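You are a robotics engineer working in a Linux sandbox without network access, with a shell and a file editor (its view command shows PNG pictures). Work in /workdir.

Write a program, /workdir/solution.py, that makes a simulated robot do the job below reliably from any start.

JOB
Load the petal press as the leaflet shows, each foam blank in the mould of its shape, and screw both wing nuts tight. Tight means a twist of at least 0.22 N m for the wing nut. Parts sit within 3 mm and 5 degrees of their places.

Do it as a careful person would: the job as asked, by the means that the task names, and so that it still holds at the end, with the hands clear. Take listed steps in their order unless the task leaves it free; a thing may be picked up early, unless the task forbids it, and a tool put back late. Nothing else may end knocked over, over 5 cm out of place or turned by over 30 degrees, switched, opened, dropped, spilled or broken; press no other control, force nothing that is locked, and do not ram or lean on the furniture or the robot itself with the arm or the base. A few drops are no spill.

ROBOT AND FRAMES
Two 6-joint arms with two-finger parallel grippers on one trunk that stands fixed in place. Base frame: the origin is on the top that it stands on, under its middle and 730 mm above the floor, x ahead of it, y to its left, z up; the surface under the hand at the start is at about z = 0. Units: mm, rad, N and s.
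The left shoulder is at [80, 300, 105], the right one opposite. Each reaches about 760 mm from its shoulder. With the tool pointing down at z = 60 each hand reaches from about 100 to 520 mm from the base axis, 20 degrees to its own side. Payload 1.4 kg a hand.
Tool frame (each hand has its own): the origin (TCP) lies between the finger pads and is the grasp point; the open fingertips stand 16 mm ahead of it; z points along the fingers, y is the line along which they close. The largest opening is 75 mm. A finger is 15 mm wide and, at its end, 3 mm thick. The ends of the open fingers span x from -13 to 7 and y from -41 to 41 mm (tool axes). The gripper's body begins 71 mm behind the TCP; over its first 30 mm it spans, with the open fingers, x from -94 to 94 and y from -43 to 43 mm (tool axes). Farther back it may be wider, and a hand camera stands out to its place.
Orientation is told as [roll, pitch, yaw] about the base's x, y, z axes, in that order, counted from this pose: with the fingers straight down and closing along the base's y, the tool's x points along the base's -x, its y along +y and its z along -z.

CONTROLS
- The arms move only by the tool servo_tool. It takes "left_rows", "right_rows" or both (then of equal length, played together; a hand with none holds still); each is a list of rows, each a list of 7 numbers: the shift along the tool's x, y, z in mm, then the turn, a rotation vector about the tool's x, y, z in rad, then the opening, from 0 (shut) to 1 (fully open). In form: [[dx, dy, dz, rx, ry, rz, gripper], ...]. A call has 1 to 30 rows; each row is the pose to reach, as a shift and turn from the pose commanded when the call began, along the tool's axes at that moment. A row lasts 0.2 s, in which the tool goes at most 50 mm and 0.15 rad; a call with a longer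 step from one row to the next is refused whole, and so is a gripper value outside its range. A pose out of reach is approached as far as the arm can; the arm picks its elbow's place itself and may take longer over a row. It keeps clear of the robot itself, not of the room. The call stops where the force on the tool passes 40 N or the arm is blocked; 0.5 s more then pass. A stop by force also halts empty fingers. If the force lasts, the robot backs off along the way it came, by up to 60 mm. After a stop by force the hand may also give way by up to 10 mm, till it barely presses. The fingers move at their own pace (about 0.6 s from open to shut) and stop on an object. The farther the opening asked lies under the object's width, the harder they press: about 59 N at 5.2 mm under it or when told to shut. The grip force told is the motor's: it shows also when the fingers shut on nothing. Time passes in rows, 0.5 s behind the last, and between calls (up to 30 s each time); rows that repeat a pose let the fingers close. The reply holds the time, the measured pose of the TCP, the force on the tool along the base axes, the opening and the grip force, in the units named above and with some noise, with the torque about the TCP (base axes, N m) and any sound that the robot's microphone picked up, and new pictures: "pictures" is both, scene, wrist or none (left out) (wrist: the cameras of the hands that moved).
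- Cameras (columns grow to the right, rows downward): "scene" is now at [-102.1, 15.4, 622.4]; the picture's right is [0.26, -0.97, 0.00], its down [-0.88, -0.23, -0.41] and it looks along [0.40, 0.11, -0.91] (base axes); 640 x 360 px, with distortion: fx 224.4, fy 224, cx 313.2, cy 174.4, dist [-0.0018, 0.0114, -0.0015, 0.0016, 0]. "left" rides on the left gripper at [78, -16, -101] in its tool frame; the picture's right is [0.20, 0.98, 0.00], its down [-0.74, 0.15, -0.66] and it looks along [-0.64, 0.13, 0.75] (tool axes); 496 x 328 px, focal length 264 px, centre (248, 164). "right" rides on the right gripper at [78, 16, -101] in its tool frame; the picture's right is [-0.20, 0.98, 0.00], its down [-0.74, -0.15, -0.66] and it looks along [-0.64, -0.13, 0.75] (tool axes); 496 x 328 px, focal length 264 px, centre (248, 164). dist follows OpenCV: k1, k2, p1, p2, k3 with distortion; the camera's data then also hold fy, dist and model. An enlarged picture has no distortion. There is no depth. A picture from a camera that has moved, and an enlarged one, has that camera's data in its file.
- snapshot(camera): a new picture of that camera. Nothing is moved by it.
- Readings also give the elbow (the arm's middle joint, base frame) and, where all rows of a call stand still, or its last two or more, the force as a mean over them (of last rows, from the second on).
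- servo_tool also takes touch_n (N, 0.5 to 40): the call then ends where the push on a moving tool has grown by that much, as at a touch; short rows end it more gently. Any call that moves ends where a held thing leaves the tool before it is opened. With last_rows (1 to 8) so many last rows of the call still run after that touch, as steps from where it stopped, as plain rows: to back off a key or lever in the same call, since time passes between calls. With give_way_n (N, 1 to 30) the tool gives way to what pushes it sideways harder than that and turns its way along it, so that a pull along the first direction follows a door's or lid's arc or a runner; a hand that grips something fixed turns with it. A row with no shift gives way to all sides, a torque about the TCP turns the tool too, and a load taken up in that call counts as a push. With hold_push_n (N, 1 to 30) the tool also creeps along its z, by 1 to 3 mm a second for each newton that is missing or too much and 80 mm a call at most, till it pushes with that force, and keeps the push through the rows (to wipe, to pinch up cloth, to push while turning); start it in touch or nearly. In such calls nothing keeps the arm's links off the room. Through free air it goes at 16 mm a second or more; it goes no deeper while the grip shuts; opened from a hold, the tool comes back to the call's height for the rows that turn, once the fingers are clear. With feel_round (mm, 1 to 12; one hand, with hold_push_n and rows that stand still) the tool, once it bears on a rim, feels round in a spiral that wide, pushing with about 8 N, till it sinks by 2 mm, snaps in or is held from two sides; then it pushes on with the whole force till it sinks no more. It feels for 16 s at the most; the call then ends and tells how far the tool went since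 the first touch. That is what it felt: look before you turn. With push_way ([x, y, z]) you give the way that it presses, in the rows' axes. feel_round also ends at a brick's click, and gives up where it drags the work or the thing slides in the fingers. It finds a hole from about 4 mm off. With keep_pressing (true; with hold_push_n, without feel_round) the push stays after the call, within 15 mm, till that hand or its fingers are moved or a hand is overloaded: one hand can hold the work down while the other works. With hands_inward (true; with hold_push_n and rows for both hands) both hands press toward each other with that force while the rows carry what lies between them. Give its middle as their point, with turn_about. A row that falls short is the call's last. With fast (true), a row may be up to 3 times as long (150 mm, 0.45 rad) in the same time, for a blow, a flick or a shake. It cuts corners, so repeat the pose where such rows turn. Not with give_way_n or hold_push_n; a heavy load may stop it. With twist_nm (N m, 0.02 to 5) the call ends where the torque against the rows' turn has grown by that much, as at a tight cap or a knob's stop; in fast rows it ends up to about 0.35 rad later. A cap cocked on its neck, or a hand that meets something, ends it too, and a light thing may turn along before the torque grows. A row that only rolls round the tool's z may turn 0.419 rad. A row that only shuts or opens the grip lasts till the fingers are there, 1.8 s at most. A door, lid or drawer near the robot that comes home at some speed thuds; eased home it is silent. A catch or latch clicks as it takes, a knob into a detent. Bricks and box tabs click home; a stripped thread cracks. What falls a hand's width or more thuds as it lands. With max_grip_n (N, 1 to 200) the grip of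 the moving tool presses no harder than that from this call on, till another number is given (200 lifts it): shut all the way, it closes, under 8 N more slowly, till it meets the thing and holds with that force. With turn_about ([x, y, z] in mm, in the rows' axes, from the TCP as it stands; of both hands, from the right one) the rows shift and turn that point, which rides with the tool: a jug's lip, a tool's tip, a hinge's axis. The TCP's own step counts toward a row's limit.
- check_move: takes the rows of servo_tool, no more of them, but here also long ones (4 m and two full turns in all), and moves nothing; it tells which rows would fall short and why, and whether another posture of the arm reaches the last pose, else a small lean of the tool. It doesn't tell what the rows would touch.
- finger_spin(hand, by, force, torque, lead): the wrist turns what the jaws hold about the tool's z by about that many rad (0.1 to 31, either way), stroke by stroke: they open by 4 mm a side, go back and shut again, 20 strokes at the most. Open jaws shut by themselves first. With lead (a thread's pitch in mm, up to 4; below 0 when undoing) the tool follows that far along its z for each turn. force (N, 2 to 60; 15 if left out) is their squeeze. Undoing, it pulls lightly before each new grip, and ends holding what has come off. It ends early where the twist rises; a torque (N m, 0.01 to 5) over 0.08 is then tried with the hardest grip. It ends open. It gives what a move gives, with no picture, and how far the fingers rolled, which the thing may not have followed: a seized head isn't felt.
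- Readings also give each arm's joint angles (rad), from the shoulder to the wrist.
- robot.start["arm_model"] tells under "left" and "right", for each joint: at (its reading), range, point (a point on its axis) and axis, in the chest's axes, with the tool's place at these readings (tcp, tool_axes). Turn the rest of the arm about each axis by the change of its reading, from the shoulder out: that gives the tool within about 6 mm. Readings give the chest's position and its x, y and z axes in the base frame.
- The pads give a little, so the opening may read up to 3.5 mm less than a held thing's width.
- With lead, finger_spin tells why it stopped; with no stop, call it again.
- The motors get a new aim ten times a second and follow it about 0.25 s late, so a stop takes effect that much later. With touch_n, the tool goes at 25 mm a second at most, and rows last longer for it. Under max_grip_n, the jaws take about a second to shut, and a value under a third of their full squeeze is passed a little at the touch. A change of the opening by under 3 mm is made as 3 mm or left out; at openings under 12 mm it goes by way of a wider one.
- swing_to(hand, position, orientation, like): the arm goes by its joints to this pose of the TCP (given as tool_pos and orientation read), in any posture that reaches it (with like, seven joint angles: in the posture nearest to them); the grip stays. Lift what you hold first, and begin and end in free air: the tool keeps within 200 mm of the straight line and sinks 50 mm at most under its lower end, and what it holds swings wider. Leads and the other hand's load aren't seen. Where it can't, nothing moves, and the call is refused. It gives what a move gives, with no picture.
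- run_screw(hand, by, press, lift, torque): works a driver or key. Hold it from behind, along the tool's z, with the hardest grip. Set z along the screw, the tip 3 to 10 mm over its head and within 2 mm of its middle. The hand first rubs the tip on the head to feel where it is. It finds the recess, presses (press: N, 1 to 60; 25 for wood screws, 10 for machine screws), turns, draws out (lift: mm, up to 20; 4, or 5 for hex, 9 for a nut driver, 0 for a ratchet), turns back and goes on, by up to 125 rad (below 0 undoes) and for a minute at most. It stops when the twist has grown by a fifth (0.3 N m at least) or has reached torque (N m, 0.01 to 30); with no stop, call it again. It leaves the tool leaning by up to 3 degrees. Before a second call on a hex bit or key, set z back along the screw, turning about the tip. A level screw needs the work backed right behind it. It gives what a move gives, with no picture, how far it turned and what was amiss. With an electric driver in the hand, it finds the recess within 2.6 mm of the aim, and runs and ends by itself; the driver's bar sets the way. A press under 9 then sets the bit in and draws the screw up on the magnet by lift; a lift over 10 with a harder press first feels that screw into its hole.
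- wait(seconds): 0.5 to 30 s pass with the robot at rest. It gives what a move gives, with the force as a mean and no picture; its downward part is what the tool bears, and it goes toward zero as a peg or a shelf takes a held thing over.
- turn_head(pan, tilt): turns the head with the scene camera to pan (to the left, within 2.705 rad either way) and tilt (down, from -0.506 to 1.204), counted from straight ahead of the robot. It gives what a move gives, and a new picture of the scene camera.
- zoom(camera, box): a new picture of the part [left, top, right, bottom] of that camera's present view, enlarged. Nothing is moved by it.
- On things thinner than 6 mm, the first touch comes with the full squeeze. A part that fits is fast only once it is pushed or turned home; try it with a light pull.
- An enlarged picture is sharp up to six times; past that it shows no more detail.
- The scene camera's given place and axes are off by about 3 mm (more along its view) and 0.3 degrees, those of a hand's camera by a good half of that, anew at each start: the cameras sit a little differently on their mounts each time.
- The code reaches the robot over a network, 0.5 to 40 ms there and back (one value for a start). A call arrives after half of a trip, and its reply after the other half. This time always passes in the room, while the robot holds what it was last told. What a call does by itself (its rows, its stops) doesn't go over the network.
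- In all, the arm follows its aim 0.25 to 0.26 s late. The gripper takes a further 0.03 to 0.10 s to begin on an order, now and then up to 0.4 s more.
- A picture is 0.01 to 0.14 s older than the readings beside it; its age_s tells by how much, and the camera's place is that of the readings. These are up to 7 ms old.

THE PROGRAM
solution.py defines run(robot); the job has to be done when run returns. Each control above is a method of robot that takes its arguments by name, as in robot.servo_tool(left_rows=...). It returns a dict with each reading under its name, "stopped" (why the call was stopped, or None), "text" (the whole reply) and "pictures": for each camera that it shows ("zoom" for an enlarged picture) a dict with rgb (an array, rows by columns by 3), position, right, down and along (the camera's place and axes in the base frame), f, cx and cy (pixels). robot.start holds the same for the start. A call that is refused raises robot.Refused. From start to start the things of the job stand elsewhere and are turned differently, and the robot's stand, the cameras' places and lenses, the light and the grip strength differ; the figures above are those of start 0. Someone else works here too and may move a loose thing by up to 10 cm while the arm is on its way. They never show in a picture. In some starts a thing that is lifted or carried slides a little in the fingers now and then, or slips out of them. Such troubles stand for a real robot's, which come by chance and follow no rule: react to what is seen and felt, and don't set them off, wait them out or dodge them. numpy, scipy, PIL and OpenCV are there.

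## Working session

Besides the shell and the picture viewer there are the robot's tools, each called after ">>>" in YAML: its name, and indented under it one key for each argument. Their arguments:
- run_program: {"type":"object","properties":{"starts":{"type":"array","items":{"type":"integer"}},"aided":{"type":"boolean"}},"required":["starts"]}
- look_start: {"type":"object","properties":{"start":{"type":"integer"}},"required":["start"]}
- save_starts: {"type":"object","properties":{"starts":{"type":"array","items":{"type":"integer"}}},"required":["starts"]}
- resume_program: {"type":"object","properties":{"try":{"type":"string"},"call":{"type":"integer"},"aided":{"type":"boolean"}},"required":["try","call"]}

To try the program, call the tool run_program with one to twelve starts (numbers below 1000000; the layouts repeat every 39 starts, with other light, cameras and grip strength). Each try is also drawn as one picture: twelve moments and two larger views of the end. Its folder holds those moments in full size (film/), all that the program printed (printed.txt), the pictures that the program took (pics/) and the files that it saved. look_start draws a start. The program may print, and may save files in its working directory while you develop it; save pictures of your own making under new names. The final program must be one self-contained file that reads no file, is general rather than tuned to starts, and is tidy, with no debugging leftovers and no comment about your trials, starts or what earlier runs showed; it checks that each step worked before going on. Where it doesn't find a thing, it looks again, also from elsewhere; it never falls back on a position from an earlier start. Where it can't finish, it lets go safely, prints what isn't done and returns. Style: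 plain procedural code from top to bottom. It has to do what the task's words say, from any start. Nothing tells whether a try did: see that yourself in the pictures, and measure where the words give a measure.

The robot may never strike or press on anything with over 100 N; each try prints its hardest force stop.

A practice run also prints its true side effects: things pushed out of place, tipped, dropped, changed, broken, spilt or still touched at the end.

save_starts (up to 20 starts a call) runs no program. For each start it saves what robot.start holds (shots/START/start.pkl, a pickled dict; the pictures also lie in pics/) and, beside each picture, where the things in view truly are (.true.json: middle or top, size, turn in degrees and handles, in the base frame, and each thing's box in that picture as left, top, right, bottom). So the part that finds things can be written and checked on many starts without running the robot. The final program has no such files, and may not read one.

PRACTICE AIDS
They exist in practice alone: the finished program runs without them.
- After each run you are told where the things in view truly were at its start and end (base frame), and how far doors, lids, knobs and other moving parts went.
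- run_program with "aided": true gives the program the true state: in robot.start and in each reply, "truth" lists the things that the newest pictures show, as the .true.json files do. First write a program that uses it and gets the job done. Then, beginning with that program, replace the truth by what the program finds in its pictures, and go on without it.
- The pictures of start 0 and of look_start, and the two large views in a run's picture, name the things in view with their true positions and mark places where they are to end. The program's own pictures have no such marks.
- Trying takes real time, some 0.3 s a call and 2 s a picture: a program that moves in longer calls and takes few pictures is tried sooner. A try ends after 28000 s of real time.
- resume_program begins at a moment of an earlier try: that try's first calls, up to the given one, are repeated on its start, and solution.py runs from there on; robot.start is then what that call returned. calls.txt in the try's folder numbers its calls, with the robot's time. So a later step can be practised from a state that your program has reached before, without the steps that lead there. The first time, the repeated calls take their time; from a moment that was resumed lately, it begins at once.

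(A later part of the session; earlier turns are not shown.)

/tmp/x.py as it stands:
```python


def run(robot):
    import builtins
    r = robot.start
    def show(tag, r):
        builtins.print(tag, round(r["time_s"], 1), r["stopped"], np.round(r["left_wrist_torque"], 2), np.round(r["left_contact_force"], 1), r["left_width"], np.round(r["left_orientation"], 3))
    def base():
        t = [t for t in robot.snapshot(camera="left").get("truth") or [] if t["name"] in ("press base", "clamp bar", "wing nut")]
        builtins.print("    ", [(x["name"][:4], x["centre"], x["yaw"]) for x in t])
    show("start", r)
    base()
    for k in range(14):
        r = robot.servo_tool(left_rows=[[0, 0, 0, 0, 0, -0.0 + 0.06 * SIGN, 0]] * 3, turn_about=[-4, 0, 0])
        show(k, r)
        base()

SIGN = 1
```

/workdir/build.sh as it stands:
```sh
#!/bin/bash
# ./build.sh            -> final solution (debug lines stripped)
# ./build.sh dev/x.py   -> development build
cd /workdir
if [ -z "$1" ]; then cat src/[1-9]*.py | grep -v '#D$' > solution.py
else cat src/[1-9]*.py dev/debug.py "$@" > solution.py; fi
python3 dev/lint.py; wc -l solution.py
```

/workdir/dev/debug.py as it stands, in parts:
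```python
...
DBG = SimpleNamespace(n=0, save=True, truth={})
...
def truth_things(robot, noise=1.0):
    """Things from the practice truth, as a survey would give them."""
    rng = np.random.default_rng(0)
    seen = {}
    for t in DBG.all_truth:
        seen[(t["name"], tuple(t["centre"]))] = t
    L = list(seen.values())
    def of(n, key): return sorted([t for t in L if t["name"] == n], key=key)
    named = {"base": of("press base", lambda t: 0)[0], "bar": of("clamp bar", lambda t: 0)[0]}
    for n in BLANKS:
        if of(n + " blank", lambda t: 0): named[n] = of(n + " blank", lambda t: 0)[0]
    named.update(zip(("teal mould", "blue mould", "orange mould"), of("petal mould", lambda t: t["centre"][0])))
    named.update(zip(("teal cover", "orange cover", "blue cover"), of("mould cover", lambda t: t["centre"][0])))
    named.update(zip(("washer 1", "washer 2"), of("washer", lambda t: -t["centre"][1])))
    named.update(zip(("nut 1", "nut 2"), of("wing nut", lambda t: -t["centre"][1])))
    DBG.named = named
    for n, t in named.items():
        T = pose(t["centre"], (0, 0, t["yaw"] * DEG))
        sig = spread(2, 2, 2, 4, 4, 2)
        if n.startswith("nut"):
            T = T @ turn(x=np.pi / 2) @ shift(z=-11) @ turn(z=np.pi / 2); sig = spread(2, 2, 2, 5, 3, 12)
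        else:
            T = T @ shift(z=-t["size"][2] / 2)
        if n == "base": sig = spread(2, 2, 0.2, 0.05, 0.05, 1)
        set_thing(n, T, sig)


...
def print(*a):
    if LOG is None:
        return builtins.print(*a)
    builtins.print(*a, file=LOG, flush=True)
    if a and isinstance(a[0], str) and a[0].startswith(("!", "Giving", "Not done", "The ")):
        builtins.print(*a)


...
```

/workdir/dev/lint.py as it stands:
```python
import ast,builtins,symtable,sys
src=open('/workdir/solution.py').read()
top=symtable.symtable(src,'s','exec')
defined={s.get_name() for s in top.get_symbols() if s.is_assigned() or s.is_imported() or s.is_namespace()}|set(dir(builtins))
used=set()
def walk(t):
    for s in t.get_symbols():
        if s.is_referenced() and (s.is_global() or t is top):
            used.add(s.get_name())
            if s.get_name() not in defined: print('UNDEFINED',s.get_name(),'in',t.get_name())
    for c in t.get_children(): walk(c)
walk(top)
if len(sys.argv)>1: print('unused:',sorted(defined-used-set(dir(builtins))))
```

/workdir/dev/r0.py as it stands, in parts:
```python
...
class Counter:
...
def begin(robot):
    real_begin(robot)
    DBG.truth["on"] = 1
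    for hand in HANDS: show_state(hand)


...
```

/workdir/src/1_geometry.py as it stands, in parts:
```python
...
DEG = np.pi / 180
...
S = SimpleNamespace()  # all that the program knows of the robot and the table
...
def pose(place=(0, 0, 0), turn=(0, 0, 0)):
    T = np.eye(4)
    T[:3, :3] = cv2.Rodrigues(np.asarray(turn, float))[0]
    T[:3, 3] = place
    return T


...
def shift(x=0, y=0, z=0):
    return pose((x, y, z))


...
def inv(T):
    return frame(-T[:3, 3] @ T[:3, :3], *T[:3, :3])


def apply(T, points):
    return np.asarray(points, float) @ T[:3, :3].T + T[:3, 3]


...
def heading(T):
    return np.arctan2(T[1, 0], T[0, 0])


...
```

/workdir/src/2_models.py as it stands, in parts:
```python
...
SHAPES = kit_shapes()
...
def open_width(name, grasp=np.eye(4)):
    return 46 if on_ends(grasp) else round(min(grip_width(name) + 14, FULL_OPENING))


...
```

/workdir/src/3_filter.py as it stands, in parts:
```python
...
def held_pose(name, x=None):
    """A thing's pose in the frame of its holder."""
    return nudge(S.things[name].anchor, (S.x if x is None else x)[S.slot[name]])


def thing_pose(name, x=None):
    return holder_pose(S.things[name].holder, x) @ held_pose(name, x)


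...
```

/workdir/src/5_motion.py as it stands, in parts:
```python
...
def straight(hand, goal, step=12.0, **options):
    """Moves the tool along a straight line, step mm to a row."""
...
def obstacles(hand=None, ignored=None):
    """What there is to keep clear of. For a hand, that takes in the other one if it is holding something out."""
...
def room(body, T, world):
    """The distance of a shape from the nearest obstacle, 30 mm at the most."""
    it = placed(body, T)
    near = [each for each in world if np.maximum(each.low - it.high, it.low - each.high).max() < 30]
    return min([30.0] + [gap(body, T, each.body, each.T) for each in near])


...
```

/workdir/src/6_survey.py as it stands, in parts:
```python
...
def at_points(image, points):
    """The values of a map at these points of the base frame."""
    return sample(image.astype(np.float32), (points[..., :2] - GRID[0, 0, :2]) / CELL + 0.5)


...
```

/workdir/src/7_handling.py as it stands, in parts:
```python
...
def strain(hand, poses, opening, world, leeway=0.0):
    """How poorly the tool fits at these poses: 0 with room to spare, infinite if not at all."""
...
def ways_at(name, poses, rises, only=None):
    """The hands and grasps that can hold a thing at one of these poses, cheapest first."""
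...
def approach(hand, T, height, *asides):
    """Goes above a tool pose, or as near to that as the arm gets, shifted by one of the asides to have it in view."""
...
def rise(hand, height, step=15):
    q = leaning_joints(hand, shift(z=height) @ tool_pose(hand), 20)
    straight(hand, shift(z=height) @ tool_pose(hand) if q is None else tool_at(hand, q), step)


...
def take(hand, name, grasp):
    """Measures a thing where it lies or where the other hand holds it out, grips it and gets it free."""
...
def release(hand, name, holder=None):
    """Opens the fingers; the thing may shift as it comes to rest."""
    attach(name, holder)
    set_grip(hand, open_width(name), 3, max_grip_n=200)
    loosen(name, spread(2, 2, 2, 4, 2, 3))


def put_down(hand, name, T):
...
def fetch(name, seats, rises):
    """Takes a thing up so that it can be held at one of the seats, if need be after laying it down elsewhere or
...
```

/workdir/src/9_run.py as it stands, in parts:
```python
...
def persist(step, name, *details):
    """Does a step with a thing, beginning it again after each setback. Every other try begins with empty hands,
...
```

>>> run_program:
  starts: [158,161,162,163,168,169,170,171]
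  aided: true

```text
start 158: the program ran to its end; ended at 579 s after 435 calls; force stops 0; side effects: none; picture: runs/069_start158/film.png
truly, at the start (base frame, mm): press base middle [385.0, 252.0, 59.0], turned -48.0 degrees; petal mould middle [354.0, 649.0, 12.0], turned -55.0 degrees; leaf blank middle [351.0, 458.0, 16.0], turned -89.0 degrees; mould cover middle [506.0, -91.0, 12.0], turned 158.0 degrees; petal mould middle [502.0, 634.0, 12.0], turned -60.0 degrees; lily blank middle [456.0, 460.0, 16.0], turned -89.0 degrees; mould cover middle [375.0, -107.0, 12.0], turned -90.0 degrees; petal mould middle [149.0, 598.0, 10.0], turned 67.0 degrees; mould cover middle [270.0, -107.0, 12.0], turned -90.0 degrees; clamp bar middle [440.0, 67.0, 13.0], turned 16.0 degrees; washer middle [315.0, 85.0, 15.0], turned 90.0 degrees; washer middle [315.0, 23.0, 15.0], turned 90.0 degrees; wing nut middle [118.0, 12.0, 9.0], turned 3.0 degrees; wing nut middle [242.0, 94.0, 15.0], turned -13.0 degrees; leaflet middle [643.0, 245.0, 133.0], turned -90.0 degrees; parts board middle [375.0, -45.0, 7.0], turned -90.0 degrees
truly, at the end (base frame, mm): press base middle [385.0, 252.0, 59.0], turned -48.0 degrees; petal mould middle [385.0, 252.0, 20.0], turned -48.0 degrees; mould cover middle [385.0, 253.0, 32.0], turned -48.0 degrees; petal mould middle [384.0, 252.0, 44.0], turned 132.0 degrees; lily blank middle [385.0, 252.0, 48.0], turned 133.0 degrees; mould cover middle [375.0, -107.0, 12.0], turned -90.0 degrees; petal mould middle [149.0, 598.0, 10.0], turned 67.0 degrees; tulip blank middle [246.0, 456.0, 16.0], turned -89.0 degrees; mould cover middle [270.0, -107.0, 12.0], turned -90.0 degrees; clamp bar middle [440.0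, 67.0, 13.0], turned 16.0 degrees; washer middle [315.0, 85.0, 15.0], turned 90.0 degrees; washer middle [315.0, 23.0, 15.0], turned 90.0 degrees; wing nut middle [118.0, 12.0, 9.0], turned 3.0 degrees; wing nut middle [239.0, 94.0, 14.0], turned -13.0 degrees
! dropping leaf (array([241.44, 362.94,   9.  ]), np.float64(-142.72467201804994))
! setback: dropped for the test
! setback: the blue cover isn't where it was
! dropping lily (array([246.49, 364.4 ,   9.  ]), np.float64(160.9349766889454))
! setback: dropped for the test
! slip lily [248.41 367.04  40.4 ]
! setback: the lily has slipped out of the fingers
The press is loaded and both wing nuts are tight.

start 161: the program ran to its end; ended at 541 s after 416 calls; force stops 0; side effects: none; picture: runs/069_start161/film.png
truly, at the start (base frame, mm): press base middle [402.0, 188.0, 59.0], turned 120.0 degrees; petal mould middle [364.0, 551.0, 12.0], turned -93.0 degrees; leaf blank middle [354.0, 389.0, 16.0], turned -93.0 degrees; mould cover middle [526.0, -174.0, 12.0], turned -169.0 degrees; petal mould middle [508.0, 588.0, 12.0], turned -68.0 degrees; lily blank middle [459.0, 383.0, 16.0], turned -93.0 degrees; mould cover middle [353.0, -195.0, 12.0], turned 57.0 degrees; petal mould middle [208.0, 572.0, 12.0], turned -93.0 degrees; tulip blank middle [250.0, 395.0, 16.0], turned -93.0 degrees; mould cover middle [202.0, -201.0, 11.0], turned -101.0 degrees; clamp bar middle [440.0, 5.0, 13.0], turned 0.0 degrees; washer middle [315.0, 35.0, 15.0], turned 90.0 degrees; washer middle [315.0, -27.0, 15.0], turned 90.0 degrees; wing nut middle [142.0, 45.0, 9.0], turned 57.0 degrees; wing nut middle [91.0, -64.0, 9.0], turned 168.0 degrees; parts board middle [360.0, 489.0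, 7.0], turned -93.0 degrees
truly, at the end (base frame, mm): press base middle [402.0, 188.0, 59.0], turned 120.0 degrees; petal mould middle [402.0, 187.0, 20.0], turned 120.0 degrees; mould cover middle [401.0, 188.0, 32.0], turned 120.0 degrees; petal mould middle [401.0, 188.0, 44.0], turned -60.0 degrees; lily blank middle [402.0, 188.0, 48.0], turned 120.0 degrees; mould cover middle [353.0, -195.0, 12.0], turned 57.0 degrees; petal mould middle [207.0, 572.0, 12.0], turned -93.0 degrees; tulip blank middle [248.0, 394.0, 16.0], turned -93.0 degrees; mould cover middle [202.0, -201.0, 11.0], turned -101.0 degrees; clamp bar middle [440.0, 5.0, 13.0], turned 0.0 degrees; washer middle [315.0, 35.0, 15.0], turned 90.0 degrees; washer middle [315.0, -27.0, 15.0], turned 90.0 degrees; wing nut middle [142.0, 45.0, 9.0], turned 57.0 degrees; wing nut middle [91.0, -64.0, 9.0], turned 168.0 degrees
! dropping leaf (array([238.52, 306.11,   9.  ]), np.float64(-141.33380645646267))
! setback: dropped for the test
! slip blue cover [ 488.31 -181.2    49.5 ]
! setback: the blue cover has slipped out of the fingers
! dropping lily (array([320.58, 302.43,   9.  ]), np.float64(-149.67326685157764))
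! setback: dropped for the test
The press is loaded and both wing nuts are tight.

start 162: the program ran to its end; ended at 506 s after 404 calls; force stops 0; side effects: none; picture: runs/069_start162/film.png
truly, at the start (base frame, mm): press base middle [317.0, 214.0, 59.0], turned 173.0 degrees; petal mould middle [359.0, 550.0, 12.0], turned -99.0 degrees; leaf blank middle [375.0, 385.0, 16.0], turned -90.0 degrees; mould cover middle [506.0, -212.0, 12.0], turned -96.0 degrees; petal mould middle [544.0, 520.0, 11.0], turned -3.0 degrees; lily blank middle [480.0, 385.0, 16.0], turned -90.0 degrees; mould cover middle [364.0, -141.0, 12.0], turned 105.0 degrees; petal mould middle [205.0, 590.0, 11.0], turned -146.0 degrees; tulip blank middle [270.0, 385.0, 16.0], turned -90.0 degrees; mould cover middle [198.0, -51.0, 11.0], turned -159.0 degrees; clamp bar middle [437.0, 99.0, 7.0], turned -1.0 degrees; washer middle [315.0, 35.0, 15.0], turned 90.0 degrees; washer middle [315.0, -27.0, 15.0], turned 90.0 degrees; wing nut middle [59.0, -96.0, 9.0], turned -56.0 degrees; wing nut middle [240.0, 72.0, 8.0], turned 111.0 degrees; parts board middle [375.0, 485.0, 7.0], turned -90.0 degrees
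truly, at the end (base frame, mm): press base middle [317.0, 214.0, 59.0], turned 173.0 degrees; petal mould middle [316.0, 215.0, 20.0], turned 173.0 degrees; mould cover middle [317.0, 215.0, 32.0], turned -7.0 degrees; petal mould middle [317.0, 214.0, 44.0], turned -7.0 degrees; lily blank middle [317.0, 214.0, 48.0], turned -7.0 degrees; mould cover middle [364.0, -141.0, 12.0], turned 105.0 degrees; petal mould middle [205.0, 590.0, 11.0], turned -146.0 degrees; tulip blank middle [270.0, 385.0, 16.0], turned -90.0 degrees; mould cover middle [198.0, -51.0, 11.0], turned -159.0 degrees; clamp bar middle [437.0, 99.0, 7.0], turned -1.0 degrees; washer middle [315.0, 35.0, 15.0], turned 90.0 degrees; washer middle [315.0, -27.0, 15.0], turned 90.0 degrees; wing nut middle [59.0, -96.0, 9.0], turned -56.0 degrees; wing nut middle [240.0, 72.0, 8.0], turned 111.0 degrees
! dropping leaf None
! slip blue cover [136.47 120.39 133.78]
! setback: the blue cover isn't in its place
! slip orange mould [531.56 523.71  54.01]
! setback: the orange mould has slipped out of the fingers
! dropping lily (array([405.35, 294.28,   9.  ]), np.float64(157.05584667729917))
! setback: dropped for the test
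The press is loaded and both wing nuts are tight.

start 163: the program ran to its end; ended at 481 s after 373 calls; force stops 0; side effects: none; picture: runs/069_start163/film.png
truly, at the start (base frame, mm): press base middle [400.0, 187.0, 59.0], turned 106.0 degrees; petal mould middle [362.0, 647.0, 12.0], turned -120.0 degrees; leaf blank middle [375.0, 385.0, 16.0], turned -90.0 degrees; mould cover middle [491.0, -184.0, 12.0], turned -79.0 degrees; petal mould middle [539.0, 504.0, 12.0], turned -178.0 degrees; lily blank middle [480.0, 385.0, 16.0], turned -90.0 degrees; mould cover middle [370.0, -142.0, 12.0], turned 83.0 degrees; petal mould middle [208.0, 518.0, 12.0], turned 59.0 degrees; tulip blank middle [270.0, 385.0, 16.0], turned -90.0 degrees; mould cover middle [232.0, -146.0, 12.0], turned 33.0 degrees; clamp bar middle [440.0, 5.0, 13.0], turned 0.0 degrees; washer middle [315.0, 35.0, 15.0], turned 90.0 degrees; washer middle [315.0, -27.0, 15.0], turned 90.0 degrees; wing nut middle [160.0, 34.0, 9.0], turned -135.0 degrees; wing nut middle [232.0, -44.0, 15.0], turned -36.0 degrees; parts board middle [375.0, 485.0, 7.0], turned -90.0 degrees
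truly, at the end (base frame, mm): press base middle [400.0, 187.0, 59.0], turned 106.0 degrees; petal mould middle [401.0, 187.0, 20.0], turned 106.0 degrees; mould cover middle [400.0, 186.0, 32.0], turned -74.0 degrees; petal mould middle [399.0, 188.0, 44.0], turned 106.0 degrees; lily blank middle [399.0, 188.0, 48.0], turned -73.0 degrees; mould cover middle [370.0, -142.0, 12.0], turned 83.0 degrees; petal mould middle [208.0, 518.0, 12.0], turned 59.0 degrees; tulip blank middle [270.0, 385.0, 16.0], turned -90.0 degrees; mould cover middle [232.0, -146.0, 12.0], turned 33.0 degrees; clamp bar middle [440.0, 5.0, 13.0], turned 0.0 degrees; washer middle [315.0, 35.0, 15.0], turned 90.0 degrees; washer middle [315.0, -27.0, 15.0], turned 90.0 degrees; wing nut middle [160.0, 34.0, 9.0], turned -135.0 degrees; wing nut middle [235.0, -45.0, 14.0], turned -36.0 degrees
! dropping leaf (array([209.17, 294.74,   9.  ]), np.float64(115.5265253630529))
! setback: dropped for the test
! dropping lily (array([214.8 , 292.03,   9.  ]), np.float64(120.75323169490932))
! setback: dropped for the test
The press is loaded and both wing nuts are tight.

start 168: the program ran to its end; ended at 609 s after 470 calls; force stops 0; side effects: none; picture: runs/069_start168/film.png
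truly, at the start (base frame, mm): press base middle [394.0, 256.0, 59.0], turned 163.0 degrees; petal mould middle [373.0, 596.0, 12.0], turned -90.0 degrees; leaf blank middle [374.0, 434.0, 16.0], turned -90.0 degrees; mould cover middle [456.0, -116.0, 12.0], turned 85.0 degrees; petal mould middle [532.0, 566.0, 12.0], turned -42.0 degrees; lily blank middle [479.0, 435.0, 16.0], turned -90.0 degrees; mould cover middle [375.0, -107.0, 12.0], turned -90.0 degrees; petal mould middle [201.0, 619.0, 11.0], turned -31.0 degrees; tulip blank middle [269.0, 434.0, 16.0], turned -90.0 degrees; mould cover middle [237.0, -134.0, 12.0], turned -62.0 degrees; clamp bar middle [440.0, 55.0, 13.0], turned 0.0 degrees; washer middle [315.0, 85.0, 15.0], turned 90.0 degrees; washer middle [315.0, 23.0, 15.0], turned 90.0 degrees; wing nut middle [226.0, -3.0, 15.0], turned -127.0 degrees; wing nut middle [149.0, 76.0, 9.0], turned -180.0 degrees; parts board middle [373.0, 534.0, 7.0], turned -90.0 degrees
truly, at the end (base frame, mm): press base middle [394.0, 256.0, 59.0], turned 163.0 degrees; petal mould middle [394.0, 255.0, 20.0], turned 163.0 degrees; mould cover middle [394.0, 256.0, 32.0], turned 164.0 degrees; petal mould middle [395.0, 255.0, 44.0], turned -16.0 degrees; lily blank middle [394.0, 256.0, 48.0], turned -15.0 degrees; mould cover middle [375.0, -107.0, 12.0], turned -90.0 degrees; petal mould middle [201.0, 619.0, 11.0], turned -31.0 degrees; tulip blank middle [269.0, 434.0, 16.0], turned -90.0 degrees; mould cover middle [237.0, -134.0, 12.0], turned -62.0 degrees; clamp bar middle [440.0, 55.0, 13.0], turned 0.0 degrees; washer middle [315.0, 85.0, 15.0], turned 90.0 degrees; washer middle [315.0, 23.0, 15.0], turned 90.0 degrees; wing nut middle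 [224.0, -6.0, 14.0], turned -126.0 degrees; wing nut middle [149.0, 76.0, 9.0], turned -180.0 degrees
! dropping leaf (array([207.84, 327.98,   9.  ]), np.float64(-76.224673769087))
! setback: dropped for the test
! dropping lily (array([205.49, 334.84,   9.  ]), np.float64(132.15387363385904))
! setback: dropped for the test
The press is loaded and both wing nuts are tight.

start 169: the program ran to its end; ended at 553 s after 429 calls; force stops 0; side effects: none; picture: runs/069_start169/film.png
truly, at the start (base frame, mm): press base middle [272.0, 242.0, 59.0], turned -39.0 degrees; petal mould middle [317.0, 617.0, 12.0], turned -88.0 degrees; leaf blank middle [323.0, 455.0, 16.0], turned -88.0 degrees; mould cover middle [489.0, -194.0, 11.0], turned 76.0 degrees; petal mould middle [436.0, 678.0, 12.0], turned 55.0 degrees; lily blank middle [428.0, 459.0, 16.0], turned -88.0 degrees; mould cover middle [305.0, -141.0, 12.0], turned -105.0 degrees; petal mould middle [201.0, 684.0, 12.0], turned 91.0 degrees; mould cover middle [152.0, -155.0, 11.0], turned -97.0 degrees; clamp bar middle [387.0, 40.0, 13.0], turned -1.0 degrees; washer middle [262.0, 71.0, 15.0], turned 89.0 degrees; washer middle [261.0, 9.0, 15.0], turned 89.0 degrees; wing nut middle [163.0, 82.0, 15.0], turned -68.0 degrees; wing nut middle [19.0, 114.0, 9.0], turned -89.0 degrees; leaflet middle [596.0, 256.0, 133.0], turned -90.0 degrees; parts board middle [320.0, -59.0, 7.0], turned -91.0 degrees
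truly, at the end (base frame, mm): press base middle [272.0, 242.0, 59.0], turned -39.0 degrees; petal mould middle [272.0, 241.0, 20.0], turned 141.0 degrees; mould cover middle [271.0, 242.0, 32.0], turned -39.0 degrees; petal mould middle [271.0, 242.0, 44.0], turned -39.0 degrees; lily blank middle [271.0, 241.0, 48.0], turned 141.0 degrees; mould cover middle [305.0, -141.0, 12.0], turned -105.0 degrees; petal mould middle [201.0, 684.0, 12.0], turned 91.0 degrees; tulip blank middle [218.0, 451.0, 16.0], turned -88.0 degrees; mould cover middle [152.0, -155.0, 11.0], turned -97.0 degrees; clamp bar middle [387.0, 40.0, 13.0], turned -1.0 degrees; washer middle [262.0, 71.0, 15.0], turned 89.0 degrees; washer middle [261.0, 9.0, 15.0], turned 89.0 degrees; wing nut middle [164.0, 80.0, 14.0], turned -68.0 degrees; wing nut middle [19.0, 114.0, 9.0], turned -89.0 degrees
! dropping leaf (array([253.47, 358.89,   9.  ]), np.float64(147.87990322133598))
! setback: dropped for the test
! dropping lily (array([421.93, 364.58,   9.  ]), np.float64(-163.12470778155026))
! setback: dropped for the test
! slip lily [420.81 364.8   40.46]
! setback: the lily has slipped out of the fingers
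The press is loaded and both wing nuts are tight.

start 170: the program ran to its end; ended at 416 s after 328 calls; force stops 1, the hardest at 40 N; side effects: none; picture: runs/069_start170/film.png
truly, at the start (base frame, mm): press base middle [305.0, 204.0, 59.0], turned -18.0 degrees; petal mould middle [353.0, 590.0, 12.0], turned 120.0 degrees; leaf blank middle [339.0, 400.0, 16.0], turned -94.0 degrees; mould cover middle [475.0, -186.0, 12.0], turned -145.0 degrees; petal mould middle [504.0, 548.0, 12.0], turned 74.0 degrees; lily blank middle [444.0, 393.0, 16.0], turned -94.0 degrees; mould cover middle [340.0, -170.0, 12.0], turned -89.0 degrees; petal mould middle [121.0, 474.0, 9.0], turned 118.0 degrees; mould cover middle [229.0, -244.0, 12.0], turned -112.0 degrees; clamp bar middle [419.0, 14.0, 13.0], turned -121.0 degrees; washer middle [276.0, 21.0, 15.0], turned 91.0 degrees; washer middle [277.0, -41.0, 15.0], turned 91.0 degrees; wing nut middle [237.0, 43.0, 15.0], turned 99.0 degrees; wing nut middle [263.0, -108.0, 15.0], turned -18.0 degrees; parts board middle [339.0, -108.0, 7.0], turned -89.0 degrees; parts board middle [346.0, 500.0, 7.0], turned -94.0 degrees
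truly, at the end (base frame, mm): press base middle [305.0, 204.0, 59.0], turned -18.0 degrees; petal mould middle [305.0, 205.0, 20.0], turned 162.0 degrees; mould cover middle [304.0, 205.0, 32.0], turned -18.0 degrees; petal mould middle [305.0, 204.0, 44.0], turned -18.0 degrees; lily blank middle [305.0, 204.0, 48.0], turned 163.0 degrees; mould cover middle [340.0, -170.0, 12.0], turned -89.0 degrees; petal mould middle [121.0, 474.0, 9.0], turned 118.0 degrees; tulip blank middle [235.0, 406.0, 16.0], turned -94.0 degrees; mould cover middle [229.0, -244.0, 12.0], turned -112.0 degrees; clamp bar middle [419.0, 14.0, 13.0], turned -121.0 degrees; washer middle [276.0, 21.0, 15.0], turned 91.0 degrees; washer middle [277.0, -41.0, 15.0], turned 91.0 degrees; wing nut middle [238.0, 41.0, 14.0], turned 99.0 degrees; wing nut middle [266.0, -108.0, 14.0], turned -18.0 degrees
! dropping leaf (array([291.13, 315.61,   9.  ]), np.float64(145.79932229994253))
! setback: dropped for the test
! dropping lily (array([339.77, 313.3 ,   9.  ]), np.float64(-149.1675477643254))
! setback: dropped for the test
The press is loaded and both wing nuts are tight.

start 171: the program ran to its end; ended at 474 s after 367 calls; force stops 0; side effects: none; picture: runs/069_start171/film.png
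truly, at the start (base frame, mm): press base middle [315.0, 201.0, 59.0], turned 40.0 degrees; petal mould middle [352.0, 637.0, 12.0], turned 172.0 degrees; leaf blank middle [375.0, 385.0, 16.0], turned -90.0 degrees; mould cover middle [489.0, -217.0, 12.0], turned -119.0 degrees; petal mould middle [541.0, 528.0, 12.0], turned 178.0 degrees; lily blank middle [480.0, 385.0, 16.0], turned -90.0 degrees; mould cover middle [375.0, -157.0, 12.0], turned -90.0 degrees; petal mould middle [109.0, 491.0, 6.0], turned 116.0 degrees; tulip blank middle [270.0, 385.0, 16.0], turned -90.0 degrees; mould cover middle [199.0, -197.0, 11.0], turned 170.0 degrees; clamp bar middle [492.0, -24.0, 13.0], turned 84.0 degrees; washer middle [315.0, 35.0, 15.0], turned 90.0 degrees; washer middle [315.0, -27.0, 15.0], turned 90.0 degrees; wing nut middle [171.0, 35.0, 9.0], turned 53.0 degrees; wing nut middle [253.0, -81.0, 15.0], turned 172.0 degrees; parts board middle [375.0, 485.0, 7.0], turned -90.0 degrees
truly, at the end (base frame, mm): press base middle [315.0, 201.0, 59.0], turned 40.0 degrees; petal mould middle [315.0, 201.0, 20.0], turned -141.0 degrees; mould cover middle [315.0, 200.0, 32.0], turned 39.0 degrees; petal mould middle [315.0, 200.0, 44.0], turned -141.0 degrees; lily blank middle [315.0, 200.0, 48.0], turned 39.0 degrees; mould cover middle [375.0, -157.0, 12.0], turned -90.0 degrees; petal mould middle [109.0, 491.0, 6.0], turned 116.0 degrees; tulip blank middle [270.0, 385.0, 16.0], turned -90.0 degrees; mould cover middle [199.0, -197.0, 11.0], turned 170.0 degrees; clamp bar middle [492.0, -24.0, 13.0], turned 84.0 degrees; washer middle [315.0, 35.0, 15.0], turned 90.0 degrees; washer middle [315.0, -27.0, 15.0], turned 90.0 degrees; wing nut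 middle [171.0, 35.0, 9.0], turned 53.0 degrees; wing nut middle [255.0, -82.0, 14.0], turned 172.0 degrees
! dropping leaf (array([214.89, 290.88,   9.  ]), np.float64(-64.7896330617822))
! setback: dropped for the test
! dropping lily (array([246.1 , 290.89,   9.  ]), np.float64(-135.32753710409295))
! setback: dropped for the test
The press is loaded and both wing nuts are tight.
```

```bash
cd /workdir && grep -B6 -A4 "40 N" runs/069_start170/log.txt | cut -c1-330; grep -hE "stand|gripped l" runs/069_start*/log.txt | cut -c1-100 | paste - - | head -30
```

```text
   held [ 0.19  0.2  -0.93  0.17 -0.33 -0.02]
   plan blue cover: 6 ways from 2.5, direct inf, relay 4.6
   relay [115.5  -69.95   0.  ] -102.26957510682205
   travel right legs=2 checks=7 margin=-0 least 14 ends 11 28
   TRUTH mould cover (117.0, -76.0, 37.0) -103.0 4
   fit#73 right blue cover: q=0.92 n=204 chi=29.1 d=[ 0.56  0.04 -2.34 -0.13 -3.54 -0.01]
   STOPPED stopped in row 1 (right hand): the force on the tool passed its limit at 40 N (the readings are from after the stop); the commanded pose is now the measured one right t=248 F=[2.6 0.2 3.5] M=[-0.02  0.24  0.02] w=70.2 g=0.0 [ 79.85  -6.58 134.03  44.25  -0.44   1.06] [ 80.15  -5.01 135.5   42.7    0.26   0.91] [ 80.15
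   TRUTH mould cover (117.0, -73.0, 6.0) -103.0 0
   fit#74 right blue cover: q=0.92 n=189 chi=0.2 d=[-0.42 -0.45 -0.4  -0.59 -0.18  0.21]
   plan blue cover: 6 ways from 2.5, direct 2.6, relay inf
   way left [ 40.    0.  -17.5   0.    0.    0. ]
   gripped leaf: 28.1 of 34.0, 4.2 N	   stand 1.7053049090667542 [-0.02  0.01  1.    1.88]
   gripped leaf: 29.8 of 34.0, 3.9 N	   gripped lily: 34.3 of 39.0, 2.4 N
   stand 3.6679612850380217 [-0.01  0.    1.   -0.94]	   gripped lily: 34.8 of 39.0, 3.9 N
   stand 1.522066010716017 [ 0.03 -0.06  1.    1.49]	   gripped lily: 34.3 of 39.0, 3.6 N
   gripped leaf: 28.5 of 34.0, 3.7 N	   stand 1.1672909333454058 [-0.02  0.01  1.    1.88]
   gripped leaf: 28.4 of 34.0, 4.3 N	   gripped lily: 32.2 of 39.0, 3.8 N
   stand 1.1956384930600397 [0.03 0.03 1.   1.17]	   gripped lily: 33.1 of 39.0, 3.8 N
   gripped leaf: 28.7 of 34.0, 3.0 N	   gripped leaf: 28.6 of 34.0, 4.4 N
   gripped lily: 34.1 of 39.0, 2.9 N	   stand 2.7063452482089083 [ 0.    0.    1.   -1.26]
   gripped lily: 32.6 of 39.0, 4.3 N	   gripped leaf: 28.4 of 34.0, 3.3 N
   stand 3.2339875598350734 [-0.01  0.01  1.    0.11]	   gripped leaf: 29.7 of 34.0, 2.9 N
   gripped leaf: 28.4 of 34.0, 3.9 N	   gripped lily: 34.0 of 39.0, 2.6 N
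   stand 4.051459679351801 [-0.01  0.07  1.    1.3 ]	   gripped lily: 32.3 of 39.0, 4.5 N
   gripped leaf: 27.9 of 34.0, 4.6 N	   stand 4.313842607068839 [-0.01  0.02  1.    1.  ]
   gripped leaf: 29.2 of 34.0, 3.2 N	   gripped lily: 34.1 of 39.0, 3.1 N
   stand 3.323426748748421 [0.   0.01 1.   1.18]	   gripped lily: 32.1 of 39.0, 4.6 N
   gripped leaf: 28.0 of 34.0, 4.4 N	   stand 2.326193198533213 [-0.01  0.01  1.    0.46]
   gripped leaf: 30.0 of 34.0, 4.1 N	   gripped lily: 34.2 of 39.0, 2.8 N
   stand 1.2551631202227451 [0.03 0.06 1.   1.19]	   gripped lily: 34.7 of 39.0, 3.0 N
   stand 1.185770763195599 [0.03 0.06 1.   1.28]	   gripped lily: 33.3 of 39.0, 3.3 N
   gripped leaf: 28.1 of 34.0, 4.4 N	   stand 2.6447645579326213 [-0.01 -0.    1.    0.32]
   gripped leaf: 28.3 of 34.0, 4.4 N	   gripped lily: 34.0 of 39.0, 2.8 N
   stand 1.2503570713135126 [0.03 0.03 1.   0.85]	   gripped lily: 31.7 of 39.0, 5.7 N
   gripped leaf: 28.1 of 34.0, 4.3 N	   stand 2.9322147661230744 [-0.01  0.01  1.    1.74]
   gripped leaf: 28.5 of 34.0, 4.2 N	   gripped lily: 34.3 of 39.0, 2.3 N
   stand 3.360677958913813 [ 0.03 -0.03  1.    1.27]	   gripped lily: 33.1 of 39.0, 2.6 N
```

```bash
cd /workdir && cat > dev/x_edge2.py <<'E'


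def recover(name):
    DBG.tries += 1
    hand, place = fetch(name, [S.pedestals[name][1]], (0, 20))
    put_down(hand, name, place)


def drop_near_edge(name, rng):
    here = thing_pose(name)
    way = ways_at(name, [here], (0, 20))[0]
    take(way.hand, name, way.grasp)
    world = obstacles(ignored=name)
    for k in range(20000):
        T = pose((rng.uniform(180, 430), rng.uniform(-50, 450), 16), (0, 0, rng.uniform(0, 2 * np.pi)))
        P = SHAPES[name].points
        half = P[:, 1].max()
        g = at_points(S.ground, apply(T, P * (1, (half - 4) / half, 1))[None])
        g2 = at_points(S.ground, apply(T, P * (1, (half + 4) / half, 1))[None])
        if np.nanmax(np.r_[g[0], 0]) < 1 and np.isnan(g).mean() < 0.3 and np.nanmax(np.r_[g2[0], 0]) > 5 and room(SHAPES[name], shift(z=-16) @ T, world) > 4:
            if strain(way.hand, [T @ inv(held_pose(name))], open_width(name), world) < 8:
                break
    print("! dropping", name, T[:2, 3].round(), round(heading(T) / DEG), k)
    approach(way.hand, T @ inv(held_pose(name)), 35)
    straight(way.hand, T @ inv(held_pose(name)), 10)
    release(way.hand, name)
    rise(way.hand, 45)
    del S.things[name]


def run(robot):
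    try:
        begin(Counter(robot))
        rng = np.random.default_rng(int(S.reply["time_s"] * 10))
        for name in ("leaf", "washer 1", "tulip", "washer 2", "lily"):
            try:
                drop_near_edge(name, rng)
            except Setback as s:
                print("! test setback", s)
            DBG.tries, shoves = 0, len(S.shoves)
            try:
                persist(recover, name)
                print("! RECOVERED", name, DBG.tries, "shoves", len(S.shoves) - shoves)
            except Setback as s:
                print("! LOST", name, s)
    except Exception as e:
        import traceback
        print(traceback.format_exc())
        print("! CRASH", traceback.extract_tb(e.__traceback__)[-1][1:3], repr(e)[:150])
E
sed -i 's/isinstance(a\[0\], str) and a\[0\].startswith(("!", /isinstance(a[0], str) and not a[0].startswith("! setback") and a[0].startswith(("!", /' dev/debug.py
./build.sh dev/r0.py dev/x_edge2.py
```

```text
2350 solution.py
```

>>> run_program:
  starts: [178,179,180,181]
  aided: true

```text
start 178: the program ran to its end; ended at 674 s after 548 calls; force stops 0; side effects: none; picture: runs/070_start178/film.png
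truly, at the start (base frame, mm): press base middle [251.0, 220.0, 59.0], turned -163.0 degrees; petal mould middle [298.0, 662.0, 12.0], turned 90.0 degrees; leaf blank middle [291.0, 406.0, 16.0], turned -93.0 degrees; mould cover middle [463.0, -37.0, 12.0], turned -164.0 degrees; petal mould middle [433.0, 580.0, 12.0], turned -98.0 degrees; lily blank middle [396.0, 401.0, 16.0], turned -93.0 degrees; mould cover middle [416.0, -183.0, 12.0], turned -136.0 degrees; petal mould middle [162.0, 602.0, 12.0], turned 132.0 degrees; mould cover middle [231.0, -146.0, 12.0], turned -176.0 degrees; clamp bar middle [390.0, 55.0, 13.0], turned 0.0 degrees; washer middle [265.0, 85.0, 15.0], turned 90.0 degrees; washer middle [265.0, 23.0, 15.0], turned 90.0 degrees; wing nut middle [153.0, 103.0, 9.0], turned 91.0 degrees; wing nut middle [92.0, 45.0, 9.0], turned -145.0 degrees; leaflet middle [593.0, 245.0, 133.0], turned -90.0 degrees; parts board middle [296.0, 506.0, 7.0], turned -93.0 degrees
truly, at the end (base frame, mm): press base middle [251.0, 220.0, 59.0], turned -163.0 degrees; petal mould middle [298.0, 695.0, 12.0], turned 93.0 degrees; leaf blank middle [303.0, 441.0, 16.0], turned -86.0 degrees; mould cover middle [462.0, -37.0, 12.0], turned -164.0 degrees; petal mould middle [437.0, 619.0, 12.0], turned -95.0 degrees; lily blank middle [397.0, 405.0, 12.0], turned -91.0 degrees; mould cover middle [416.0, -183.0, 12.0], turned -135.0 degrees; petal mould middle [164.0, 628.0, 12.0], turned 135.0 degrees; tulip blank middle [185.0, 415.0, 14.0], turned -95.0 degrees; mould cover middle [231.0, -146.0, 12.0], turned -176.0 degrees; clamp bar middle [389.0, 55.0, 13.0], turned 0.0 degrees; washer middle [265.0, 87.0, 15.0], turned 53.0 degrees; washer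 middle [266.0, 25.0, 15.0], turned -157.0 degrees; wing nut middle [152.0, 100.0, 8.0], turned 94.0 degrees; wing nut middle [92.0, 45.0, 9.0], turned -145.0 degrees; parts board middle [303.0, 540.0, 7.0], turned -90.0 degrees
! dropping leaf [223. 124.] -177 70
! RECOVERED leaf 1 shoves 2
! dropping washer 1 [352. 125.] -156 96
! RECOVERED washer 1 1 shoves 0
! dropping tulip [357. 329.] -179 100
! RECOVERED tulip 6 shoves 6
! dropping washer 2 [214. 124.] -173 26
! RECOVERED washer 2 1 shoves 0
! test setback the lily isn't where it was
! RECOVERED lily 1 shoves 0

start 179: the program ran to its end; ended at 1039 s after 793 calls; force stops 0; side effects: none; picture: runs/070_start179/film.png
truly, at the start (base frame, mm): press base middle [354.0, 108.0, 59.0], turned -156.0 degrees; petal mould middle [369.0, 460.0, 12.0], turned -92.0 degrees; leaf blank middle [363.0, 298.0, 16.0], turned -92.0 degrees; mould cover middle [536.0, -259.0, 12.0], turned 145.0 degrees; petal mould middle [460.0, 441.0, 12.0], turned 104.0 degrees; lily blank middle [468.0, 295.0, 16.0], turned -92.0 degrees; mould cover middle [380.0, -290.0, 12.0], turned 72.0 degrees; petal mould middle [185.0, 451.0, 11.0], turned -173.0 degrees; tulip blank middle [258.0, 302.0, 16.0], turned -92.0 degrees; mould cover middle [267.0, -297.0, 12.0], turned 79.0 degrees; clamp bar middle [440.0, -95.0, 13.0], turned 0.0 degrees; washer middle [315.0, -65.0, 15.0], turned 90.0 degrees; washer middle [315.0, -127.0, 15.0], turned 90.0 degrees; wing nut middle [275.0, -121.0, 15.0], turned -96.0 degrees; wing nut middle [77.0, -97.0, 9.0], turned 28.0 degrees; parts board middle [367.0, 398.0, 7.0], turned -92.0 degrees
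truly, at the end (base frame, mm): press base middle [354.0, 108.0, 59.0], turned -156.0 degrees; petal mould middle [366.0, 480.0, 12.0], turned -93.0 degrees; leaf blank middle [362.0, 300.0, 16.0], turned -90.0 degrees; mould cover middle [546.0, -268.0, 12.0], turned 150.0 degrees; petal mould middle [457.0, 460.0, 12.0], turned 103.0 degrees; lily blank middle [469.0, 299.0, 16.0], turned -90.0 degrees; mould cover middle [391.0, -311.0, 12.0], turned 77.0 degrees; petal mould middle [180.0, 470.0, 11.0], turned -167.0 degrees; tulip blank middle [257.0, 304.0, 15.0], turned -93.0 degrees; mould cover middle [279.0, -327.0, 12.0], turned 83.0 degrees; clamp bar middle [435.0, -112.0, 13.0], turned 5.0 degrees; washer middle [311.0, -92.0, 15.0], turned 73.0 degrees; washer middle [316.0, -152.0, 15.0], turned 27.0 degrees; wing nut middle [273.0, -154.0, 14.0], turned -91.0 degrees; wing nut middle [77.0, -97.0, 9.0], turned 28.0 degrees; parts board middle [363.0, 419.0, 7.0], turned -93.0 degrees
! dropping leaf [407. 220.] -170 78
! RECOVERED leaf 2 shoves 3
! dropping washer 1 [199. -46.] 133 108
! RECOVERED washer 1 1 shoves 0
! dropping tulip [375. -17.] 164 27
! RECOVERED tulip 1 shoves 1
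! dropping washer 2 [277. -32.] -160 629
! RECOVERED washer 2 1 shoves 0
! dropping lily [236. -18.] 159 79
! RECOVERED lily 6 shoves 7

start 180: the program ran to its end; ended at 1387 s after 1086 calls; force stops 0; side effects: none; picture: runs/070_start180/film.png
truly, at the start (base frame, mm): press base middle [396.0, 200.0, 59.0], turned -141.0 degrees; petal mould middle [364.0, 550.0, 12.0], turned -93.0 degrees; leaf blank middle [355.0, 389.0, 16.0], turned -93.0 degrees; mould cover middle [503.0, -182.0, 12.0], turned 101.0 degrees; petal mould middle [505.0, 575.0, 12.0], turned 59.0 degrees; lily blank middle [460.0, 383.0, 16.0], turned -93.0 degrees; mould cover middle [341.0, -245.0, 12.0], turned 1.0 degrees; petal mould middle [180.0, 509.0, 11.0], turned -26.0 degrees; tulip blank middle [250.0, 395.0, 16.0], turned -93.0 degrees; mould cover middle [155.0, -164.0, 10.0], turned -45.0 degrees; clamp bar middle [424.0, -24.0, 13.0], turned 1.0 degrees; washer middle [299.0, 4.0, 15.0], turned 91.0 degrees; washer middle [299.0, -58.0, 15.0], turned 91.0 degrees; wing nut middle [160.0, 58.0, 9.0], turned 107.0 degrees; wing nut middle [229.0, -25.0, 15.0], turned 157.0 degrees; parts board middle [360.0, -125.0, 7.0], turned -89.0 degrees
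truly, at the end (base frame, mm): press base middle [396.0, 200.0, 59.0], turned -141.0 degrees; petal mould middle [364.0, 550.0, 12.0], turned -93.0 degrees; leaf blank middle [358.0, 385.0, 16.0], turned -93.0 degrees; mould cover middle [503.0, -182.0, 12.0], turned 101.0 degrees; petal mould middle [505.0, 575.0, 12.0], turned 59.0 degrees; lily blank middle [464.0, 380.0, 16.0], turned -95.0 degrees; mould cover middle [341.0, -245.0, 12.0], turned 1.0 degrees; petal mould middle [180.0, 509.0, 11.0], turned -26.0 degrees; tulip blank middle [252.0, 390.0, 16.0], turned -93.0 degrees; mould cover middle [155.0, -164.0, 10.0], turned -45.0 degrees; clamp bar middle [424.0, -24.0, 13.0], turned 1.0 degrees; washer middle [204.0, 35.0, 5.0], turned -107.0 degrees; washer middle [301.0, -64.0, 15.0], turned -159.0 degrees; wing nut middle [160.0, 58.0, 9.0], turned 107.0 degrees; wing nut middle [232.0, -26.0, 14.0], turned 157.0 degrees; parts board middle [361.0, 489.0, 7.0], turned -93.0 degrees
! slip leaf [355.57 388.72  50.01]
! test setback the leaf has slipped out of the fingers
! RECOVERED leaf 1 shoves 0
! dropping washer 1 [202.  32.] 141 149
! LOST washer 1 the washer 1 isn't where it was
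! dropping tulip [237. 302.] -145 158
! RECOVERED tulip 1 shoves 0
! dropping washer 2 [181.  10.] -93 12
! RECOVERED washer 2 1 shoves 0
! dropping lily [346. 305.] 179 57
! RECOVERED lily 1 shoves 1

start 181: the program ran to its end; ended at 558 s after 448 calls; force stops 0; side effects: none; picture: runs/070_start181/film.png
truly, at the start (base frame, mm): press base middle [284.0, 230.0, 59.0], turned 10.0 degrees; petal mould middle [354.0, 580.0, 12.0], turned -87.0 degrees; leaf blank middle [364.0, 418.0, 16.0], turned -87.0 degrees; mould cover middle [526.0, -183.0, 12.0], turned -16.0 degrees; petal mould middle [482.0, 614.0, 12.0], turned -63.0 degrees; lily blank middle [468.0, 424.0, 16.0], turned -87.0 degrees; mould cover middle [429.0, -37.0, 12.0], turned -176.0 degrees; petal mould middle [88.0, 509.0, 6.0], turned -50.0 degrees; mould cover middle [179.0, -136.0, 10.0], turned -58.0 degrees; clamp bar middle [440.0, 55.0, 13.0], turned 0.0 degrees; washer middle [315.0, 85.0, 15.0], turned 90.0 degrees; washer middle [315.0, 23.0, 15.0], turned 90.0 degrees; wing nut middle [204.0, -8.0, 9.0], turned -7.0 degrees; wing nut middle [145.0, 73.0, 9.0], turned -9.0 degrees; leaflet middle [643.0, 245.0, 133.0], turned -90.0 degrees; parts board middle [358.0, 518.0, 7.0], turned -87.0 degrees
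truly, at the end (base frame, mm): press base middle [284.0, 230.0, 59.0], turned 10.0 degrees; petal mould middle [354.0, 580.0, 12.0], turned -87.0 degrees; leaf blank middle [361.0, 418.0, 16.0], turned -85.0 degrees; mould cover middle [526.0, -183.0, 12.0], turned -16.0 degrees; lily blank middle [467.0, 425.0, 16.0], turned -86.0 degrees; mould cover middle [429.0, -37.0, 12.0], turned -176.0 degrees; petal mould middle [88.0, 509.0, 6.0], turned -50.0 degrees; tulip blank middle [257.0, 414.0, 16.0], turned -85.0 degrees; mould cover middle [179.0, -136.0, 10.0], turned -58.0 degrees; clamp bar middle [440.0, 55.0, 13.0], turned 0.0 degrees; washer middle [311.0, 83.0, 15.0], turned -112.0 degrees; washer middle [312.0, 22.0, 15.0], turned -154.0 degrees; wing nut middle [204.0, -8.0, 9.0], turned -7.0 degrees; wing nut middle [145.0, 73.0, 9.0], turned -9.0 degrees; parts board middle [358.0, 518.0, 7.0], turned -87.0 degrees; leaflet middle [643.0, 245.0, 133.0], turned -90.0 degrees
! dropping leaf [241. 334.] 175 305
! slip leaf [219.8  315.02  41.52]
! RECOVERED leaf 2 shoves 1
! dropping washer 1 [292. 344.] 64 98
! RECOVERED washer 1 1 shoves 0
! dropping tulip [301. 137.] 132 106
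! RECOVERED tulip 1 shoves 0
! dropping washer 2 [402. 123.] -163 16
! RECOVERED washer 2 2 shoves 0
! dropping lily [188. 317.] -129 160
! RECOVERED lily 1 shoves 0
```

```bash
cd /workdir; awk '/dropping tulip/{f=1} /RECOVERED tulip/{f=0} f' runs/070_start178/log.txt | grep -E "^!|shove|way |plan|stand|TRUTH (tulip|parts)" | cut -c1-170 | head -50; awk '/dropping washer 1/{f=1} /LOST/{f=0} f' runs/070_start180/log.txt | grep -E "^!|shove|way |plan|stand|fit#.*washer|TRUTH washer" | cut -c1-150 | head -24
```

```text
! dropping tulip [357. 329.] -179 100
   plan tulip: 12 ways from 0.0, direct 29.3, relay 29.3
   shove 13.034745555433542 ('left', array([385.29, 295.58,  23.62]), array([333.56, 317.01,  23.62]), array([ 0.,  0., -1.]))
   TRUTH tulip blank (358.0, 326.0, 2.0) 177.0 0
   plan tulip: 12 ways from 0.0, direct 35.3, relay 35.3
   shove 13.973533745834047 ('left', array([353.97, 296.  ,  24.04]), array([314.37, 335.6 ,  24.04]), array([ 0.,  0., -1.]))
   TRUTH tulip blank (343.0, 336.0, 2.0) 164.0 0
   plan tulip: 12 ways from 0.0, direct 0.0, relay inf
   way left [  0.  -0. -13.   0.   0.   0.]
   TRUTH tulip blank (325.0, 356.0, 2.0) 157.0 0
   TRUTH parts board (282.0, 539.0, 7.0) -96.0 0
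   stand 7.349005404857422 [0.   0.01 1.   0.67]
! setback: the fingers have missed the tulip
   plan tulip: 12 ways from 0.0, direct 16.4, relay 16.5
   way left [  3.33  -0.   -13.9   -0.   -12.    -0.  ]
   stand 7.5823416103395775 [ 0.01  0.01  1.   -0.01]
! setback: the fingers have missed the tulip
   plan tulip: 12 ways from 0.0, direct 31.5, relay 31.6
   shove 29.089749948905148 ('left', array([325.46, 397.52,  14.2 ]), array([346.89, 345.78,  14.2 ]), array([ 0.,  0., -1.]))
   plan tulip: 12 ways from 0.0, direct 30.5, relay 30.6
   shove 15.257691091025915 ('left', array([294.6 , 309.94,  22.91]), array([346.33, 331.37,  22.91]), array([ 0.,  0., -1.]))
   TRUTH tulip blank (327.0, 340.0, 2.0) 157.0 0
   TRUTH parts board (288.0, 522.0, 7.0) -95.0 0
   plan tulip: 12 ways from 0.0, direct 29.1, relay 29.2
   shove 18.260612507481834 ('left', array([322.47, 313.09,  22.25]), array([362.07, 352.68,  22.25]), array([ 0.03, -0.42, -0.91]))
   TRUTH tulip blank (344.0, 345.0, 2.0) -174.0 0
   TRUTH parts board (291.0, 526.0, 7.0) -94.0 0
   plan tulip: 12 ways from 0.0, direct 2.3, relay inf
   way left [  2.23  -0.   -13.68   0.    -8.    -0.  ]
   TRUTH tulip blank (366.0, 366.0, 2.0) -175.0 0
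   TRUTH parts board (302.0, 542.0, 7.0) -90.0 0
   stand 6.971376591517275 [0.01 0.01 1.   0.75]
! setback: the fingers have missed the tulip
   plan tulip: 12 ways from 0.0, direct 28.6, relay 28.7
   shove 35.74604498971021 ('left', array([345.21, 402.46,  15.44]), array([345.21, 346.46,  15.44]), array([-0.,  0., -1.]))
   plan tulip: 12 ways from 0.0, direct 2.2, relay inf
   way left [  0.  -0. -13.   0.   0.   0.]
   TRUTH tulip blank (367.0, 354.0, 2.0) -175.0 0
   TRUTH parts board (303.0, 540.0, 7.0) -90.0 0
! setback: the tulip needs another grasp
   plan tulip: 12 ways from 0.0, direct 2.2, relay inf
   way left [  0.  -0. -13.   0.   0.   0.]
! setback: the tulip needs another grasp
   plan tulip: 12 ways from 0.0, direct 6.3, relay inf
   way left [  3.33  -0.   -13.9   -0.   -12.    -0.  ]
   stand 1.125128234952209 [0.03 0.05 1.   1.3 ]
   TRUTH tulip blank (367.0, 353.0, 23.0) -175.0 0
   plan tulip: 12 ways from 0.0, direct 1.2, relay inf
   TRUTH tulip blank (186.0, 416.0, 50.0) -94.0 1
   TRUTH tulip blank (185.0, 415.0, 14.0) -95.0 15
! dropping washer 1 [202.  32.] 141 149
   fit#42 scene washer 1: q=0.44 n=75 chi=0.0 d=[ 3.81  1.61 -0.48 -0.08 -0.04  0.  ]
   fit#43 scene washer 1: q=0.44 n=75 chi=0.0 d=[ 3.7   1.49 -0.69 -0.12  0.02  0.  ]
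   fit#44 scene washer 1: q=0.10 n=68 chi=0.0 d=[-7.09 -0.84  1.96  0.03 -0.12 -0.  ]
   fit#45 scene washer 1: q=0.45 n=75 chi=0.0 d=[ 4.02  1.68 -0.45 -0.13 -0.03  0.  ]
   TRUTH washer (203.0, 31.0, 6.0) -109.0 25
   fit#46 left washer 1: q=0.51 n=75 chi=0.1 d=[ 0.29  0.18 -0.69 -0.01 -0.22 -0.  ]
   plan washer 1: 24 ways from 0.0, direct 0.2, relay inf
   way left [  0.  -0. -13.   0.   0.   0.]
   fit#47 left washer 1: q=0.50 n=74 chi=2.3 d=[-3.77 -3.06 -4.3   0.01  0.21  0.03]
   fit#48 left washer 1: q=0.39 n=74 chi=0.0 d=[ 0.35 -0.82 -0.13  0.23  0.11 -0.04]
! setback: the washer 1 isn't where it was
   fit#49 scene washer 1: q=0.43 n=75 chi=0.0 d=[ 2.25  1.06 -0.61 -0.04 -0.01  0.  ]
   fit#50 scene washer 1: q=0.43 n=75 chi=0.0 d=[ 3.51  1.38 -0.87 -0.11  0.15  0.  ]
   fit#51 scene washer 1: q=0.10 n=67 chi=0.0 d=[-7.19 -0.64  2.1   0.02 -0.12 -0.  ]
   fit#52 scene washer 1: q=0.43 n=75 chi=0.0 d=[ 2.18  1.04 -0.58  0.02 -0.01  0.  ]
   fit#53 left washer 1: q=0.50 n=75 chi=0.0 d=[-0.    0.29  0.   -0.15 -0.19 -0.  ]
   plan washer 1: 24 ways from 0.0, direct 0.2, relay inf
   way left [  0.  -0. -13.   0.   0.   0.]
   fit#54 left washer 1: q=0.48 n=74 chi=2.4 d=[-3.53 -3.08 -3.92  0.03  0.29  0.03]
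   fit#55 left washer 1: q=0.43 n=74 chi=0.0 d=[-0.35 -0.81 -0.38  0.08  0.16 -0.03]
! setback: the washer 1 isn't where it was
   fit#56 scene washer 1: q=0.45 n=75 chi=0.0 d=[ 3.97  1.83 -0.52 -0.11 -0.04  0.  ]
   fit#57 scene washer 1: q=0.44 n=75 chi=0.0 d=[ 3.66  1.62 -0.83 -0.19  0.11  0.  ]
```

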